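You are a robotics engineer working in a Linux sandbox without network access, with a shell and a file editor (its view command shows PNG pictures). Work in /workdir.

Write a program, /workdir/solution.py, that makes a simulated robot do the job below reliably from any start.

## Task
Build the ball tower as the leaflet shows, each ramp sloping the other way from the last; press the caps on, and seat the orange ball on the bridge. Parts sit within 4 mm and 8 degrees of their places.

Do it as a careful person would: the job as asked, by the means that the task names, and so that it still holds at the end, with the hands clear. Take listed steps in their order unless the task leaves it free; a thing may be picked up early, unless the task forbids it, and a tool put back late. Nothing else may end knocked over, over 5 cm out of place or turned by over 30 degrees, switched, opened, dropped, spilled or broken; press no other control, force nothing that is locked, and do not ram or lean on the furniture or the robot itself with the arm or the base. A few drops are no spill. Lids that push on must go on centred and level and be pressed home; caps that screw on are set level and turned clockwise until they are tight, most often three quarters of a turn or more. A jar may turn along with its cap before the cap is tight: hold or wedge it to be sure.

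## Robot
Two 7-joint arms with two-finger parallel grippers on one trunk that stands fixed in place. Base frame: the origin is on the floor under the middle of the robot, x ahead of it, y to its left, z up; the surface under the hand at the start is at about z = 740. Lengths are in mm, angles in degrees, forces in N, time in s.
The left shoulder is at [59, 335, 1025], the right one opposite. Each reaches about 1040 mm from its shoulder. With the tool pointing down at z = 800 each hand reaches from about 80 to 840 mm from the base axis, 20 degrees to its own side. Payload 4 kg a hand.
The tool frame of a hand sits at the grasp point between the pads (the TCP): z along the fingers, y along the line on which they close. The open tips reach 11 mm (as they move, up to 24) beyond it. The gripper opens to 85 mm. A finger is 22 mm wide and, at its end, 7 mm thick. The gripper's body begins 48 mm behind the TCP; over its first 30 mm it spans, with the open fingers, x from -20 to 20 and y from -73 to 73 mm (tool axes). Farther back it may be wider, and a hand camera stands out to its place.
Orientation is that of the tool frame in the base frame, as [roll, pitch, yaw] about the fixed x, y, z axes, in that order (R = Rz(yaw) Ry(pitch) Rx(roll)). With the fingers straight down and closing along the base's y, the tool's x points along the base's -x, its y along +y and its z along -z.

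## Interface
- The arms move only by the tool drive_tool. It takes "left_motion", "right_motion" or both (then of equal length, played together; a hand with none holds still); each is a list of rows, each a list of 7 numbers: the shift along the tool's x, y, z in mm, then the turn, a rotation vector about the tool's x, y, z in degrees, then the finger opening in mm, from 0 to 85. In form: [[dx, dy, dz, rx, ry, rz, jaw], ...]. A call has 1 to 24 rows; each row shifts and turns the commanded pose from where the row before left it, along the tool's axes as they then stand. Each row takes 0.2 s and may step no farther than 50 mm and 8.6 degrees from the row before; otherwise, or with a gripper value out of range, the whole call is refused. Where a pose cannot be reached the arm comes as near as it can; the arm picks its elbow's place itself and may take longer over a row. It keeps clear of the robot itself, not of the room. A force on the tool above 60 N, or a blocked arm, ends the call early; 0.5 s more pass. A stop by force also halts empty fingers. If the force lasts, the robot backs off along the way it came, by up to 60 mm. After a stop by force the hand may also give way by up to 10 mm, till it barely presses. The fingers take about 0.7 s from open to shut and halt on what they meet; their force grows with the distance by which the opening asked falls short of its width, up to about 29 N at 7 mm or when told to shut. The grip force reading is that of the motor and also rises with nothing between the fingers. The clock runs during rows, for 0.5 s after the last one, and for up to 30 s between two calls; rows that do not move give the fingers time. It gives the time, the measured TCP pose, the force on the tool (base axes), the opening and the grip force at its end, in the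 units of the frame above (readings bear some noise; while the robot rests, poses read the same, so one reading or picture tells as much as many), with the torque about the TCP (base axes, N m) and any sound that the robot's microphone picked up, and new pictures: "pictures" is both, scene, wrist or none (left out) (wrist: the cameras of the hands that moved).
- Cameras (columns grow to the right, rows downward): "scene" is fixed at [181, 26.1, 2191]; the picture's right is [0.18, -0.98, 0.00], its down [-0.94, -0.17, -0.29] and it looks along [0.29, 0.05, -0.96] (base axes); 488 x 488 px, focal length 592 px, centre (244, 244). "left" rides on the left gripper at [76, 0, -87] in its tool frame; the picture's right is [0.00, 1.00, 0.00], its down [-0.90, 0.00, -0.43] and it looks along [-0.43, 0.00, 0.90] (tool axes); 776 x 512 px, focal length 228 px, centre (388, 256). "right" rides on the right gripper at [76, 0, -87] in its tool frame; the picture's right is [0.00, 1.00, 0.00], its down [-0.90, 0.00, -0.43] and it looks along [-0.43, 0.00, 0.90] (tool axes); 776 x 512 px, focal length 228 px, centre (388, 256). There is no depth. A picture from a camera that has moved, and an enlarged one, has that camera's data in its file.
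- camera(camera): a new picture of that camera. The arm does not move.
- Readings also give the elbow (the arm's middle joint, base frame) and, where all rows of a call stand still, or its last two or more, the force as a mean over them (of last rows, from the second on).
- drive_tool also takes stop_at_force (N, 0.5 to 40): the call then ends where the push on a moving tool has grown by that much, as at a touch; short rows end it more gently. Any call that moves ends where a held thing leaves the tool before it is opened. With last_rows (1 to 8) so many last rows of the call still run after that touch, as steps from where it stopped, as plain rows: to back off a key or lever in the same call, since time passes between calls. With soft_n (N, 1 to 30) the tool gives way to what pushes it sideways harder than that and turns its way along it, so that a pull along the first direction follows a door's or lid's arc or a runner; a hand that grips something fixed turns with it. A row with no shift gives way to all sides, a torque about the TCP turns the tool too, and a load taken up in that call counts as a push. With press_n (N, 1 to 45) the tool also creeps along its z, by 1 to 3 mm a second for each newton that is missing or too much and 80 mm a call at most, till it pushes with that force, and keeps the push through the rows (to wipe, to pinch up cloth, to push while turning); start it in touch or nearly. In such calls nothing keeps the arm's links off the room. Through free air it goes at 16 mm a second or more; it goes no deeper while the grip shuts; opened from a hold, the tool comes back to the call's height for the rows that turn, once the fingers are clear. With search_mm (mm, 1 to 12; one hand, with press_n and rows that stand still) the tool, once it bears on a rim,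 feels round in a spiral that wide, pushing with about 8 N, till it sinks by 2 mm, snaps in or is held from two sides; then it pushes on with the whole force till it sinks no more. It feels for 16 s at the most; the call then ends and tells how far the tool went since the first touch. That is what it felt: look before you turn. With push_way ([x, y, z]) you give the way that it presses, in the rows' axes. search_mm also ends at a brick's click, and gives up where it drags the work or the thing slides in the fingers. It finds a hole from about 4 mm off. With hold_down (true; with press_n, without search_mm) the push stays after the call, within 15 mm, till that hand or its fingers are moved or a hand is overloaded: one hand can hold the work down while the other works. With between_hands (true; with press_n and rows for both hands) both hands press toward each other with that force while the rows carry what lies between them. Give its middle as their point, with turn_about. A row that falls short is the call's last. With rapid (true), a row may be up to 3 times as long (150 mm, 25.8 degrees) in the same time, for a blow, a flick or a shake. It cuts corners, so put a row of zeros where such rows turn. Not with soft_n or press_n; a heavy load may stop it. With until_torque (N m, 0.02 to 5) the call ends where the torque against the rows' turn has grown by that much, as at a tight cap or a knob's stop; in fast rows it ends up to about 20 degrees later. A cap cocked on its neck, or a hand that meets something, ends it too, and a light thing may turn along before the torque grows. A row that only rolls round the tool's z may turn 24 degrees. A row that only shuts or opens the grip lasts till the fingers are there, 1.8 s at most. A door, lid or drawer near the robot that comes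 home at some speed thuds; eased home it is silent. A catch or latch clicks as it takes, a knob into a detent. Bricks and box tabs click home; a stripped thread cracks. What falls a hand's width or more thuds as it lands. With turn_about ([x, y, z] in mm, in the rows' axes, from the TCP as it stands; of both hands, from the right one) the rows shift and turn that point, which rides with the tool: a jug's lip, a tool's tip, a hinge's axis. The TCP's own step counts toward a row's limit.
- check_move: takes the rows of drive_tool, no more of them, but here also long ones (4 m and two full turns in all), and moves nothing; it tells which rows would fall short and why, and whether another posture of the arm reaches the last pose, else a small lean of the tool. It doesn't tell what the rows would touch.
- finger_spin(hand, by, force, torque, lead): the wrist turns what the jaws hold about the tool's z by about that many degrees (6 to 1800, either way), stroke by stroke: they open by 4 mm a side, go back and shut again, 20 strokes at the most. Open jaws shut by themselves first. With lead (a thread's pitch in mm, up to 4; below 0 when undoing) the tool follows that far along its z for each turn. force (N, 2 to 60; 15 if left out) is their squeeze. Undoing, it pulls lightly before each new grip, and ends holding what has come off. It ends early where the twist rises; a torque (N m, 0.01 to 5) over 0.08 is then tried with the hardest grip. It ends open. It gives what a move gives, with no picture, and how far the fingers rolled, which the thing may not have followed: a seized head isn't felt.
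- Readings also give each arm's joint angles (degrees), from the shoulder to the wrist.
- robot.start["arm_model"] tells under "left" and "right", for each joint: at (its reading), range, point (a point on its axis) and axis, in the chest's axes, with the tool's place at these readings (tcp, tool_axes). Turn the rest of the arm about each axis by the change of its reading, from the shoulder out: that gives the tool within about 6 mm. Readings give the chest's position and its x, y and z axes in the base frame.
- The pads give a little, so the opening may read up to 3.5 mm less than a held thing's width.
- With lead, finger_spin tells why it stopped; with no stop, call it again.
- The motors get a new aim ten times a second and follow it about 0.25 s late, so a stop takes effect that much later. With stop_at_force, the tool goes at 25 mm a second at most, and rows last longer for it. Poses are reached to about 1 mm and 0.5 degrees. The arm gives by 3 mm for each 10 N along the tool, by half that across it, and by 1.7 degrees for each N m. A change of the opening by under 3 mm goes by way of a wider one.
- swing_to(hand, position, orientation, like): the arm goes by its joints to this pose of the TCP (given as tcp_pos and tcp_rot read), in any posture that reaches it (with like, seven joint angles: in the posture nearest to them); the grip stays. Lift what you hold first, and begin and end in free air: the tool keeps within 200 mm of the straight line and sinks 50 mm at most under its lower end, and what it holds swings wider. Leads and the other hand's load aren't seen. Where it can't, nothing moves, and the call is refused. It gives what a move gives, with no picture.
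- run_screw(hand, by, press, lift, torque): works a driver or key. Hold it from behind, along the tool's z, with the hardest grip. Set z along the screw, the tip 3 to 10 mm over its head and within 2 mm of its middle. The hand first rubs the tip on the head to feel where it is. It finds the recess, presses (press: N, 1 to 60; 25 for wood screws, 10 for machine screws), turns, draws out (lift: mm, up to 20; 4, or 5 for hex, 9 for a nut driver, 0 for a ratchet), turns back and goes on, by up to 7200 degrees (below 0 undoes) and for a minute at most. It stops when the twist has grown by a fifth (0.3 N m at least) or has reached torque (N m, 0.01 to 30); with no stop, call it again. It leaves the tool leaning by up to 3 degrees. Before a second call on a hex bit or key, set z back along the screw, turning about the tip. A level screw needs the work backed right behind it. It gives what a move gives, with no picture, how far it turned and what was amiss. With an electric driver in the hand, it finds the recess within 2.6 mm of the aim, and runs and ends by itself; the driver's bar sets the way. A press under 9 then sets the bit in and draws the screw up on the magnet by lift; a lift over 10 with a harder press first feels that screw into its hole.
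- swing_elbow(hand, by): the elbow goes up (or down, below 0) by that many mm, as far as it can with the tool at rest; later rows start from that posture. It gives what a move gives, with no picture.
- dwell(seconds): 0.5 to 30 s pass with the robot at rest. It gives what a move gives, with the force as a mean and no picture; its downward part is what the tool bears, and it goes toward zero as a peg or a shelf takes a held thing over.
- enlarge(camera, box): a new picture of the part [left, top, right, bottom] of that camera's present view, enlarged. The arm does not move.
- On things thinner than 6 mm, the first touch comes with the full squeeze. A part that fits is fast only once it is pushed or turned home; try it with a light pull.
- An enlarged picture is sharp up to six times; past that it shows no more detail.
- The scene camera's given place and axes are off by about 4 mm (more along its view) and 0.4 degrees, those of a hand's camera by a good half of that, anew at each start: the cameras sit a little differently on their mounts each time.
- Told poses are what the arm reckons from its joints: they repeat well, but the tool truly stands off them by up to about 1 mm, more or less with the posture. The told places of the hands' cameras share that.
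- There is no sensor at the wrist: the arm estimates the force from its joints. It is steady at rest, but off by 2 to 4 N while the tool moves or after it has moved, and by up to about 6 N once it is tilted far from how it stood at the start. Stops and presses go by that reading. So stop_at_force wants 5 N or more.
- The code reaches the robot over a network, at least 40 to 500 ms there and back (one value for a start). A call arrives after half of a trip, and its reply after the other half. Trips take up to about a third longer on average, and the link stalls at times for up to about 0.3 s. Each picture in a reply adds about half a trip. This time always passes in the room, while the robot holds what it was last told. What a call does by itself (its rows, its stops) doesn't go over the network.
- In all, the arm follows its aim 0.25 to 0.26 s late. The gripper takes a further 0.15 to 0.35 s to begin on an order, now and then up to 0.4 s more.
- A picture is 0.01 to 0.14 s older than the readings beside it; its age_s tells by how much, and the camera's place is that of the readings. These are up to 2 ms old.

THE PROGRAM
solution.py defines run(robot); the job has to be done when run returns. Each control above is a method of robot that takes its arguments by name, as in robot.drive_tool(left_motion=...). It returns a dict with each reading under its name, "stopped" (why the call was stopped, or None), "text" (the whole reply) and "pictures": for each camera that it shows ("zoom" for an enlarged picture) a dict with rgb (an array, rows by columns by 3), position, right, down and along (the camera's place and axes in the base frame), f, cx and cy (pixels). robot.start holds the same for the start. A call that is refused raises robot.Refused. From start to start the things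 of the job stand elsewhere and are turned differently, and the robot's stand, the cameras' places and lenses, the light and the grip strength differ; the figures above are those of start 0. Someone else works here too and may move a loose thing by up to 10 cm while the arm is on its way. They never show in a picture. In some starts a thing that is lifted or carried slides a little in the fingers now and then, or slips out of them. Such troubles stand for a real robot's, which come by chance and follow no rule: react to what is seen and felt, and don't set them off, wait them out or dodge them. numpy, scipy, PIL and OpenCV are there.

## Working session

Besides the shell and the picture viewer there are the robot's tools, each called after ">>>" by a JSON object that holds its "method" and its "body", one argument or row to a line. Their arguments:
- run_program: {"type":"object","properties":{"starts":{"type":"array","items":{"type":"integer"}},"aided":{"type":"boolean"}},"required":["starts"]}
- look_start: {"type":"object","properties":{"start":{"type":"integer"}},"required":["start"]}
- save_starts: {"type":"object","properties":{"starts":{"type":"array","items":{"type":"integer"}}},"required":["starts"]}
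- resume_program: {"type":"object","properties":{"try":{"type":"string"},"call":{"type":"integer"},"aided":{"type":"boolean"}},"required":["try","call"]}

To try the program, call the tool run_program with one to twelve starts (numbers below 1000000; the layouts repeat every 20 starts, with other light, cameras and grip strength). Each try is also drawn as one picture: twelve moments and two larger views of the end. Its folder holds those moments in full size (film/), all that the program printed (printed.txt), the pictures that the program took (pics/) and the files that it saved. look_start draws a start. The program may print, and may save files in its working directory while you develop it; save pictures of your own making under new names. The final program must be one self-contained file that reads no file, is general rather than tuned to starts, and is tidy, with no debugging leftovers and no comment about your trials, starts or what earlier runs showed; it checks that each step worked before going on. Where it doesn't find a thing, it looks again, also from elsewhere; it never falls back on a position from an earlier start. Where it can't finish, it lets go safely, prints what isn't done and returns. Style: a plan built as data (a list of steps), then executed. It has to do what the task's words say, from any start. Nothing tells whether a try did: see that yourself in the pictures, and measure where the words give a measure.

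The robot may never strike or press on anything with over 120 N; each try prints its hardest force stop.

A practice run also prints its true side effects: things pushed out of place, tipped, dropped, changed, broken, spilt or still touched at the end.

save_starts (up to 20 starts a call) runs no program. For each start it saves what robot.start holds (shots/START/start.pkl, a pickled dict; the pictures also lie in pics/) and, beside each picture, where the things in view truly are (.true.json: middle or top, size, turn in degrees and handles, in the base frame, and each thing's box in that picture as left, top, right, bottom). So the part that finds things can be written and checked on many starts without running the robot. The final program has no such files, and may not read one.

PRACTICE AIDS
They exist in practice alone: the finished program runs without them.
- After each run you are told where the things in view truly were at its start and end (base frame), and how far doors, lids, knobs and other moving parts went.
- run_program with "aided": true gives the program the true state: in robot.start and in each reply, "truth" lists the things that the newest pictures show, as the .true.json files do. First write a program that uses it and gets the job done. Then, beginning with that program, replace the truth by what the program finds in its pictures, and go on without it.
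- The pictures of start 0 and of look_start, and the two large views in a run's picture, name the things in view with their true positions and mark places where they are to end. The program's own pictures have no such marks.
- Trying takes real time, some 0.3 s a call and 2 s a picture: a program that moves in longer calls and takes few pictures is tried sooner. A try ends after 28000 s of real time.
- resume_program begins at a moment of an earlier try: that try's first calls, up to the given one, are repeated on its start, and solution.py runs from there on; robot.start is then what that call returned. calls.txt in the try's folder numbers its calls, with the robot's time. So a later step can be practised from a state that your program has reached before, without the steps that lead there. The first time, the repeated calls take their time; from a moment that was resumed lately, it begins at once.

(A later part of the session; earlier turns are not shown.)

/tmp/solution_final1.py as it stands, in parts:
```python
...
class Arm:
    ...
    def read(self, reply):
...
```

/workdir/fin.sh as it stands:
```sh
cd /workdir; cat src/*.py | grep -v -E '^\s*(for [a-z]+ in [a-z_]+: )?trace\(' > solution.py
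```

```bash
cd /workdir && cat src/90_build.py src/80_steps.py
```

```text
# ---------------------------------------------------------------- building

class Builder(Site):
    """Carries out the steps, checks each, and puts right what goes wrong."""

    def __init__(self, robot):
        super().__init__(robot)
        self.sure = 0.75  # the share of a part's edges that a close look has to show
        self.misses = []  # the tool's poses at grasps that failed

    def choose(self, parts, seat, things, hover=30):
        """The easiest way among some things to bring one of the parts to a seat, or None."""
        def cost(move):
            return move.cost + 10 * sum(norm(step_of(inverse(miss) @ move.tool)) < 10 for miss in self.misses)

        options = sorted((move for arm in self.arms for move in moves(arm, parts, seat, self.obstacles(arm, things))), key=cost)
        return next((move for move in options[:6] + options[6:60:5] if self.is_feasible(move, things, hover)), None)

    def is_feasible(self, move, things, hover):
        arm, end, load = move.arm, move.end.tool, Part(move.part.kind, inverse(move.grasp))
        others = self.obstacles(arm, [thing for thing in things if thing is not move.part])
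        if others.gaps(*(load_balls(at, load) for at in between(move.tool, move.above, 12))).min() < -4:
            return False
        there = route(arm, arm.aim, arm.joints, overlook(move.tool), self.obstacles(arm, things), move.start.opening)
        lifted = there and arm.postures(there[1], [move.above, move.tool, move.above])
        across = lifted and route(arm, move.above, lifted[-1][0], seat_view(arm, end, load.kind, hover), others, move.width, load)
        return bool(across and arm.postures(across[1], [raised(end, 15), end, raised(end, LIFT), overlook(end)]))

    def effort(self, part):
        """The cost of taking a part from where it stands for the last step that needs its kind."""
        last = [step for step in PLAN if step.kind is part.kind][-1]
        move = self.choose([part], self.base.pose @ last.seat, self.standing(PLAN[:PLAN.index(last)]) + [part])
        return move.cost if move else np.inf

    # ------------------------------------------------------------ moving one part

    def pick(self, move):
        """Looks closely at the part, takes it and lifts it; gives the part as it sits in the tool's frame."""
        arm, part = move.arm, move.part
        self.park(self.other(arm))
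        arm.jaw = float(move.start.opening)
        self.travel(arm, overlook(move.tool))
        picture = arm.look(arm.box_around(part.skin, 25))
        seen, score = refit([picture], part, 8 if not part.fallen else 4, self.things(but=part))
        seen, score = flat_or_propped([picture], seen, score, self.things(but=part))
        trace('pick', part.kind.name, seen.pose[:3, 3] - part.pose[:3, 3], 'match %.2f' % score, picture=picture, parts=[seen])
        if score < self.sure:
            part.doubtful = True
            raise Trouble(f"the {part.kind.name} is not where it was")
        part.pose = seen.pose
        arm.go(move.above)
        if not arm.feel(move.tool, force=9) or arm.tool[2, 3] < move.tool[2, 3] + 2:
            arm.grip(0)
        trace('width', arm.width)
        if not arm.is_holding or not -4.5 < arm.width - move.width < 3:
            self.misses.append(move.tool)
            arm.grip(move.start.opening)
            arm.go(move.above)
            raise Trouble(f"the fingers did not get hold of the {part.kind.name}")
        self.loose.remove(part)
        lag = step_of(inverse(arm.tool) @ move.tool) * (1, 0, 1, 0, 1, 0)  # the jaws centre the part in the other ways
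        arm.go(move.above)
        return Part(part.kind, nudge(lag) @ inverse(move.grasp))

    def measure_held(self, picture, held):
        """The part in the fingers where a picture shows it, as it was taken or slid and tipped; else None."""
        part = Part(held.kind, picture.tool @ held.pose)
        frame = upright(*apply(picture.tool, (0, 0, 15)), bearing_of(picture.tool)[0])
        tip = 4.0 * (held.kind is not BALL)
        (kept,), score = fit([picture], [part], (0.5, 1.2, 2.5, 0.4, tip / 4, 0.5), (), frame)
        for drop in np.arange(-7, held.kind.height - 6, 10):
            if score < 0.9:
                slid = [Part(part.kind, raised(part.pose, -drop))]
                slid, _ = fit([picture], slid, (1, 1.2, 6, 0.4, 4 * tip, 0.5), (), frame)
                (slid,), slid_score = fit([picture], slid, (0.4, 0.7, 2, 0.4, tip / 2, 0.5), (), frame)
                if slid_score > max(score + 0.08, self.sure):
                    kept, score = slid, slid_score
        trace('held', step_of(inverse(frame) @ kept.pose @ inverse(part.pose) @ frame), '%.2f' % score, dump=(picture, held))
        return kept if score > self.sure - 0.25 else None

    def measure_seat(self, picture, step, goal, in_hand):
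        """The goal, moved along with the parts that it rests on to where a picture shows them."""
        supports = self.standing(step.on)
        others = self.standing(done for done in self.done if done not in step.on) + [in_hand]
        for reach in (5, 15):
            seen, score = fit([picture], supports, (reach, reach, 1, 0, 0, reach / 4), others, upright(*goal[:3, 3]))
            trace('seat', (seen[0].pose @ inverse(supports[0].pose) @ goal - goal)[:3, 3], '%.2f' % score, picture=picture, parts=[in_hand] + seen)
            if score > self.sure - 0.1:
                return seen[0].pose @ inverse(supports[0].pose) @ goal
        raise Trouble(f"the seat of the {step.kind.name} is not where it was")

    def set_down(self, arm, held, goal, step):
        """Measures the part in the fingers and its seat, and lowers it until it sits; gives its pose there."""
        for _ in range(4):
            self.travel(arm, seat_view(arm, goal @ inverse(held.pose), held.kind, step.hover), held)
            if not arm.is_holding:
                raise Trouble(f"the {held.kind.name} has left the fingers")
            picture = arm.look(arm.box_around(np.vstack([apply(arm.tool, held.skin), apply(goal, held.kind.skin)]), 30))
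            in_hand = self.measure_held(picture, held)
            if in_hand:
                held.pose = inverse(picture.tool) @ in_hand.pose
            elif step.on:
                raise Trouble(f"the {held.kind.name} does not sit well in the fingers")
            found = self.measure_seat(picture, step, goal, in_hand) if step.on else goal
            lean = (found - goal)[:2, 3]
            entry = shift(*found[:3, :3] @ step.swerve) @ found @ inverse(held.pose)
            tool = shift(*-lean * step.plumb / max(norm(lean), 1.5)) @ found @ inverse(held.pose)
            if arm.feel(raised(entry, step.hover), raised(entry, 6), raised(tool, 5), raised(tool, -1.5), force=14):
                if arm.is_holding and arm.tool[2, 3] - tool[2, 3] < 13:  # the hand gives way after a stop
                    arm.feel(raised(tool, min(step.slack - 2, 2)), force=10)
            trace('down', step_of(inverse(tool) @ arm.tool), arm.force, arm.width)
            if not arm.is_holding:
                raise Trouble(f"the {held.kind.name} has left the fingers")
            if arm.tool[2, 3] - tool[2, 3] < step.slack:
                return found
            arm.go(raised(entry, arm.aim[2, 3] - entry[2, 3] + 25))
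        raise Trouble(f"the {held.kind.name} does not go onto its seat")

    def press_home(self, arm, move, seat, snaps):
        """Presses a cap till it snaps: by its sides first, and else with the shut fingers on its top."""
        tool = arm.aim
        for force in (15, 20, 25):
            if arm.snaps == snaps:
                arm.press(force)
                trace('press', force, step_of(inverse(tool) @ arm.tool), arm.force, arm.snaps)
        arm.go(raised(tool, min(arm.aim[2, 3] - tool[2, 3] + 2, 1)))
        arm.grip(move.end.opening)
        if arm.snaps == snaps:
            on_top = upright(*apply(seat, CAP.height * UP), bearing_of(tool)[0]) @ pinch(0, 0, -bearing_of(tool)[1])
            arm.go(raised(tool, 35))
            arm.grip(0)
            arm.feel(raised(on_top, 12), on_top, force=8)
            arm.press(28)
            arm.go(raised(on_top, 12))
            trace('pressed on top', arm.snaps)

    def let_go(self, arm, release):
        tool = arm.aim
        arm.grip(release)
        arm.go(tool @ shift(z=-25), overlook(tool))

    def check(self, arm, part, reach):
        """The part that was just set down as a close look shows it, if it is within some reach of its place."""
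        picture = arm.look(arm.box_around(part.skin, 25))
        frame = upright(*part.middle, part.heading)
        (seen,), score = fit([picture], [part], (reach, reach, reach, 2, 2, reach), self.things(), frame)
        off = seen.distance_to(part)
        trace('placed', step_of(inverse(frame) @ seen.pose @ inverse(part.pose) @ frame), 'off %.1f' % off, '%.2f' % score, picture=picture, parts=[seen])
        if score < self.sure - 0.1 or off > reach:
            self.loose.append(Part(part.kind, seen.pose, doubtful=True))
            raise Trouble(f"the {part.kind.name} does not sit where it should")
        return seen

    def bring(self, move, step):
        """Carries a part to a step's seat; if it cannot be set there, it goes back over where it was."""
        arm = move.arm
        trace('STEP', step.number, step.kind.name, arm.hand, move.part.pose[:2, 3], 'cost %.1f' % move.cost, bearing_of(move.tool), bearing_of(move.end.tool), move.start.opening, move.end.opening, "slanted" * move.start.slanted, move.grasp[:3, 3])
        held, snaps = self.pick(move), arm.snaps
        try:
            seat = self.set_down(arm, held, move.goal, step)
        except Trouble:
            arm.grip(0)
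            if arm.is_holding:
                arm.go(raised(arm.aim, 20))
                sagging = Part(held.kind, inverse(arm.aim) @ raised(arm.aim @ held.pose, -20))
                self.travel(arm, raised(move.above, 20), sagging)
            raise
        if step.press:
            self.press_home(arm, move, seat, snaps)
        self.let_go(arm, move.end.opening)
        if step.press and arm.snaps == snaps:
            self.loose.append(Part(held.kind, seat, doubtful=True))
            raise Trouble(f"the {held.kind.name} does not snap home")
        return Part(held.kind, seat)

    # ------------------------------------------------------------ making room

    def shift_to(self, move):
        placed = self.bring(move, Step(0, move.part.kind, None, slack=9))
        if placed.fallen and not placed.kind.round:
            self.look_again(VIEW_LINES[0])
        else:
            rotation = turn("z", placed.heading) @ turn("y", 90 * placed.fallen)
            placed = resting(placed.kind, rotation, placed.middle)
            off = self.check(move.arm, placed, 8).middle - placed.middle
            self.loose.append(Part(placed.kind, shift(*off[:2]) @ placed.pose))

    def righting(self, part, spots, things, limit=np.inf):
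        """A move that sets a part upright at one of some spots, or tips a wooden one so that it falls upright."""
        for spot in spots:
            roll = np.degrees(np.arctan2(part.pose[2, 1], part.pose[2, 2]))
            if part.fallen and not part.kind.round:
                seat = resting(part.kind, spot @ turn("x", roll - np.copysign(min(abs(roll), 57), roll)), spot[:3, 3]).pose
            else:
                seat = spot
            move = self.choose([part], seat, things)
            if move and self.effort(Part(part.kind, spot)) < limit:
                return move
        return None

    def laying(self, part, spots):
        """A move that lays a fallen part at one of some spots, turned so that it can be set upright from there."""
        on_side = turn("y", 90) if part.kind.round else turn("x", np.copysign(90, part.pose[2, 1]))
        for spot, yaw in itertools.product(spots, (180, 135, -135, 90, -90) if part.kind.round else (0, 180)):
            laid = resting(part.kind, spot @ turn("z", yaw) @ on_side, spot[:3, 3])
            move = self.choose([part], laid.pose, self.things())
            if move and self.righting(laid, [spot], self.things(but=part) + [laid]):
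                return move
        return None

    def rearrange(self, part, limit=np.inf):
        """Moves a part to a handy place on the table, setting it upright; tells whether there was a way."""
        if not any(True for arm in self.arms for _ in holds_within_reach(arm, [part], self.obstacles(arm, self.things()))):
            return False
        spots = list(itertools.islice(self.free_spots(part.kind), 0, 80, 5))
        move = self.righting(part, spots, self.things(), limit) or part.fallen and self.laying(part, spots)
        if move:
            self.shift_to(move)
        return bool(move)

    def tidy_up(self):
        """Stands the parts that have gone astray back on the table, before the tower grows in the way."""
        for _ in range(6):
            if not any(self.rearrange(part) for part in list(self.loose) if part.astray and part.kind is not RING):
                return

    def clear_around_tower(self):
        """Moves the parts that the tower would put out of reach."""
        for part in list(self.loose):
            near = np.all(np.abs(apply(inverse(self.base.pose @ PEG_ROW), part.middle)[:2]) < (330, 230))
            if near and part.kind not in (RING, CATCH, RUNOUT, YELLOW) and not part.fallen:
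                effort = self.effort(part)
                trace('effort', part.kind.name, part.middle, effort)
                if effort > 5:
                    self.rearrange(part, effort - 1.5)

    # ------------------------------------------------------------ the steps

    def carry_out(self, step):
        for _ in range(5):
            for arm in self.arms:
                if arm.is_wrist_flipped:
                    self.park(arm)
            parts = [part for part in self.loose if part.kind is step.kind]
            if not parts:
                raise Trouble(f"no {step.kind.name} is to be seen")
            standing = [part for part in parts if not part.fallen]
            move = standing and self.choose(standing, self.base.pose @ step.seat, self.things(), step.hover)
            if move:
                self.check(move.arm, self.bring(move, step), 5.5)
                self.done.append(step)
                return
            neighbours = [other for other in self.loose if other.kind not in (step.kind, RING)
                          and min(norm(other.skin[:, None] - part.skin).min() for part in parts) < 30]
            if not any(self.rearrange(part) for part in parts + neighbours):
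                break
        raise Trouble(f"no {step.kind.name} is within reach")

    def free_hands(self):
        """Sets down what a hand still holds, opens the hand and lifts it."""
        for arm in self.arms:
            if not self.is_home(arm):
                if arm.is_holding:
                    arm.feel(raised(arm.aim, min(TABLE + 24 - arm.aim[2, 3], 0)), force=8)
                arm.grip(max(arm.jaw, arm.width + 10, 30))
                with suppress(Trouble):
                    self.travel(arm, pulled_in(arm, raised(arm.aim, np.clip(1100 - arm.aim[2, 3], 0, 40))))

    def get_ready(self, failures):
        """Looks the table over, from another line after each failure, and makes room."""
        if failures:
            self.free_hands()
        if self.calibrated:
            self.look_again(VIEW_LINES[failures])
        else:
            self.get_to_know(VIEW_LINES[failures])
        if failures < 4:
            self.tidy_up()
            self.clear_around_tower()

    def build(self, setbacks):
        """Works through the plan. After a setback it looks the table over and goes on from what it sees."""
        failures = 0
        for _ in range(3 * len(PLAN)):
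            self.sure = 0.75 - 0.04 * failures
            try:
                if failures or not self.calibrated:
                    self.get_ready(failures)
                for step in self.to_do()[:1]:
                    self.carry_out(step)
                failures = 0
            except setbacks as setback:
                print(f"Setback: {setback}.")
                trace('TROUBLE', setback)
                failures += 1
            if failures == len(VIEW_LINES) or not self.to_do():
                return

    def withdraw(self, setbacks):
        if self.to_do():
            with suppress(*setbacks):
                self.free_hands()
        for arm in sorted(self.arms, key=self.is_home):
            with suppress(*setbacks):
                self.park(arm)


def run(robot):
    builder = Builder(robot)
    setbacks = (Trouble, robot.Refused, ValueError)  # the last from a fit that has nothing to go on
    builder.build(setbacks)
    builder.withdraw(setbacks)
    left = ", ".join(f"{step.kind.name} (step {step.number})" for step in builder.to_do())
    print(f"Not done: {left}." if left else "The tower stands, with its caps on and the ball on the bridge.")
# ---------------------------------------------------------------- the plan

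@dataclass(eq=False)
class Step:
    """One part to be set on the tower, with its seat given on the base."""
    number: int  # on the leaflet
    kind: Kind
    seat: np.ndarray
    on: tuple = ()               # the steps whose parts show where the seat truly is
    swerve: tuple = (0, 0, 0)    # keeps the part off a neighbour on its way down
    hover: float = 30.0          # how high over the seat the part comes in
    plumb: float = 1.5           # how far the part is drawn toward the plumb line once it is on its peg
    slack: float = 2.2           # how far over its seat the part may stop and still be let go
    press: bool = False


def leaflet_steps():
    """The leaflet's steps. Each ramp has its tall end over the low end of the one above."""
    def on_peg(end, height):
        return PEG_ROW @ shift(end * PEG_SPAN, 0, height)

    base = Step(1, BASE, pose())
    steps = [base, Step(2, CATCH, GUIDES @ shift(60.1), (base,), plumb=0),
             Step(2, RUNOUT, GUIDES @ upright(-29.95, 0, 0, 180), (base,), swerve=(1.3, 0, 0), plumb=0)]
    beam = base
    pillars = [Step(3, YELLOW, on_peg(end, 0), (base,), hover=44, plumb=0) for end in (-1, 1)]
    for level, tall_end in enumerate((1, -1, 1, -1)):
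        height = 38 + 44 * level
        beam = Step(4 + 2 * level, RAMP, PEG_ROW @ upright(0, 0, height, 90 - 90 * tall_end), (beam, *pillars))
        steps += [*pillars, beam]
        pillars = [Step(5 + 2 * level, BLUE, on_peg(-tall_end, height + 14), (beam,)),
                   Step(5 + 2 * level, RED, on_peg(tall_end, height + 28), (beam,))]
    bridge = Step(12, BRIDGE, PEG_ROW @ shift(z=214), (beam, *pillars))
    caps = [Step(13, CAP, on_peg(end, 228), (bridge,), slack=4.5, press=True) for end in (-1, 1)]
    ball = Step(14, BALL, bridge.seat @ shift(45, 0, 14.3), (bridge,), plumb=0)
    return [*steps, *pillars, bridge, *caps, ball]


PLAN = leaflet_steps()
```

```bash
cd /workdir && sed -n 82,125p runs/037_start345/trace.txt | cut -c1-220
```

```text
1241 c121 seat [ 1.8  1.4 -0.2] 0.99 [p15]
1247 c122 down [-0.1 -0.1  0.2  0.2 -0.2  0.2] [ 0.9 -2.1  0.7] 22.9 
1255 c126 placed [-0.   0.2 -1.1  0.1 -0.4  0. ] off 1.1 1.00 [p16]
1272 c126 STEP 4 ramp left [580.5 316.9] cost 3.7 [-88.5   0.   -0. ] [-90.3  -0.    0. ] 38.0 45.0  [ 5.   0.  29.3] 
1288 c129 pick ramp [0.8 0.  0.2] match 0.96 [p17]
1296 c133 width 29.3 
1305 c136 held [ 0.1  0.1 -0.4 -0.  -0.1  0.3] 0.92 
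1305 c136 seat [ 0.5  0.7 -0. ] 0.92 [p18]
1313 c137 down [-0.5  0.   0.9  0.3  0.2 -0.2] [1.  0.6 2.5] 29.3 
1320 c141 placed [ 0.5 -0.5 -1.2  0.1  0.3  0.1] off 2.0 0.94 [p19]
1331 c141 STEP 5 blue pillar left [ 356.2 -223.6] cost 1.4 [-45.   0.  -0.] [-45.3  -0.    0. ] 39.0 39.0  [ 0.   0.  32.7] 
1342 c143 pick blue pillar [-0.6  0.  -0.1] match 0.99 [p20]
1351 c147 width 0.0 
1356 c150 TROUBLE the fingers did not get hold of the blue pillar 
1395 c167 dump 
1396 c167 audit base [0.3 0.6 0. ] 0.90 
1398 c167   propped? bridge 0.83 0.83 0.3 740.6 
1398 c167   find bridge [663.5 370.1] -94 like 0.88 match 0.83 
1400 c167   propped? ramp 0.83 0.83 0.4 740.6 
1400 c167   find ramp [514.8 358.1] -92 like 0.89 match 0.83 
1402 c167   propped? ramp 0.85 0.85 2.2 740.4 
1402 c167   find ramp [344.1   0.4] 90 like 0.85 match 0.85 
1403 c167   propped? ramp 0.85 0.85 2.5 740.4 
1403 c167   find ramp [345.4 314.3] 90 like 0.81 match 0.85 
1403 c167   find ramp [512.4 296.1] -93 like 0.72 match 0.49 
1404 c167   find blue pillar [ 324.2 -265.3] 0 like 0.69 match 0.92 
1404 c167   find blue pillar [ 747.2 -243. ] 0 like 0.61 match 0.92 
1404 c167   find blue pillar [ 646.8 -505.2] 0 like 0.60 match 0.91 
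1404 c167   find blue pillar [ 721.4 -156.9] 0 like 0.59 match 0.68 
1404 c167   find red pillar [ 908.5 -412.6] 0 like 0.62 match 0.82 
1405 c167   find red pillar [ 789.9 -327.4] 0 like 0.59 match 0.93 
1405 c167   find red pillar [ 458.2 -485.6] 0 like 0.56 match 0.87 
1405 c167   find red pillar [ 596.8 -514.8] 0 like 0.56 match 0.83 
1405 c167   find cap [417.2 231.8] 0 like 0.87 match 0.91 
1406 c167   find cap [737.1 351.8] 0 like 0.83 match 0.90 
1406 c167   find ball [803.5 324.5] 0 like 0.77 match 0.98 
1406 c167   find loose ring [741.1 202.8] 0 like 0.78 match 0.95 
1406 c167 stock 16 6 
1407 c167 audit 4 ramp 0.86 [-0.6 -0.2  0.6  0.1 -0.3  0.5] 
1407 c167 audit 2 run-out 0.79 [ 1.2 -0.1 -1.4  0.1 -0.1  0.3] 
1408 c167 audit 2 catch pad 0.89 [-0.9  0.7  0.2 -0.1  0.1  0.1] 
1408 c167 view [p21]
1408 c167 view [p22]
1408 c167 view [p23]
```

```bash
cd /workdir && sh fin.sh && md5sum solution.py && cp solution.py /tmp/solution_final2.py && diff /tmp/solution_final1.py solution.py; grep -n "trace\|pickle\|open(" solution.py; python3 -c "import ast;ast.parse(open('solution.py').read())"
```

```text
06e2016a8bab514d1fd5980298d79824  solution.py
730,732c730,741
< def greyness(tint):
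<     """From 0 for the table and the wood on it to 1 for walls and paper."""
<     return (np.minimum(tint[..., 0], tint[..., 1] + 0.1) / 0.1).clip(0, 1)
---
> CELL = 3.0
> COLOURS = {
>     "grey": lambda red, blue, glare: (red + glare + blue > 0.11) & (blue > -0.05),
>     "wood": lambda red, blue, glare: (red + glare > 0.13) & (blue < 0.2),
>     "brown": lambda red, blue, glare: (red + glare / 2 > 0.37) & (red < 0.56) & (blue > -0.34) & (blue < -0.05),
>     "paper": lambda red, blue, glare: red + glare / 2 > 0.07,
>     "blue": lambda red, blue, glare: (red < 0.05) & (blue > 0.22),
>     "purple": lambda red, blue, glare: (red > 0.15) & (blue > 0.33),
>     "red": lambda red, blue, glare: (red > 0.5) & (red + 2 * blue > 0.45) & (blue < 0.3),
>     "yellow": lambda red, blue, glare: (blue < -0.3) & (blue < -1.5 * red),
>     "orange": lambda red, blue, glare: (red + 2 * glare > 0.52) & (blue < -0.4),
> }
735,738c744,754
< def table_end(picture, grid):
<     """The point at which the table ends along the second axis of a grid."""
<     seen = picture.shows(grid)
<     profile = ((picture.sample(greyness(picture.tint), grid) - 0.5) * seen).sum(0) / seen.sum(0).clip(1)
---
> def coloured(picture, colour):
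>     """Where a picture shows a colour. In glare, things may be redder than the camera can tell."""
>     glare = np.interp(picture.rgb[..., 0], (215, 255), (0, 0.1))
>     return COLOURS[colour](picture.tint[..., 0], picture.tint[..., 1], glare)
> 
> 
> def table_end(pictures, grid):
>     """The point along the second axis of a grid at which the table gives way to a grey wall or bench."""
>     seen = np.array([picture.shows(grid) for picture in pictures])
>     grey = np.array([picture.sample(np.float32(coloured(picture, "grey")), grid) for picture in pictures])
>     profile = ((grey - 0.5) * seen).sum((0, 1)) / seen.sum((0, 1)).clip(1)
744,765c760,764
<     xs, ys = np.arange(260, 700, 8), np.arange(250, 1000, 4)
<     left = table_end(left_picture, level_grid(xs, ys))[1]
<     right = table_end(right_picture, level_grid(xs, -ys))[1]
<     far = table_end(right_picture, level_grid(np.arange(700, 1200, 4), right + np.arange(30, 300, 8)).swapaxes(0, 1))[0]
<     return far, right, left
< 
< 
< CELL = 3.0
< COLOURS = {
<     "wood": lambda red, blue: (red > 0.13) & (blue < 0.2),
<     "brown": lambda red, blue: (red > 0.37) & (red < 0.56) & (blue > -0.34) & (blue < -0.05),
<     "paper": lambda red, blue: red > 0.07,
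<     "blue": lambda red, blue: (red < 0.05) & (blue > 0.22),
<     "purple": lambda red, blue: (red > 0.15) & (blue > 0.33),
<     "red": lambda red, blue: (red > 0.5) & (red + 2 * blue > 0.45) & (blue < 0.3),
<     "yellow": lambda red, blue: (blue < -0.3) & (blue < -1.5 * red),
<     "orange": lambda red, blue: (red > 0.52) & (blue < -0.4),
< }
< 
< 
< def coloured(picture, colour):
<     return COLOURS[colour](picture.tint[..., 0], picture.tint[..., 1])
---
>     xs, ys, strip = np.arange(260, 700, 8), np.arange(250, 1000, 4), np.arange(30, 300, 8)
>     left = table_end([left_picture], level_grid(xs, ys))[1]
>     right = table_end([right_picture], level_grid(xs, -ys))[1]
>     beside_leaflet = level_grid(np.arange(700, 1200, 4), np.r_[right + strip, left - strip]).swapaxes(0, 1)
>     return table_end([left_picture, right_picture], beside_leaflet)[0], right, left
```

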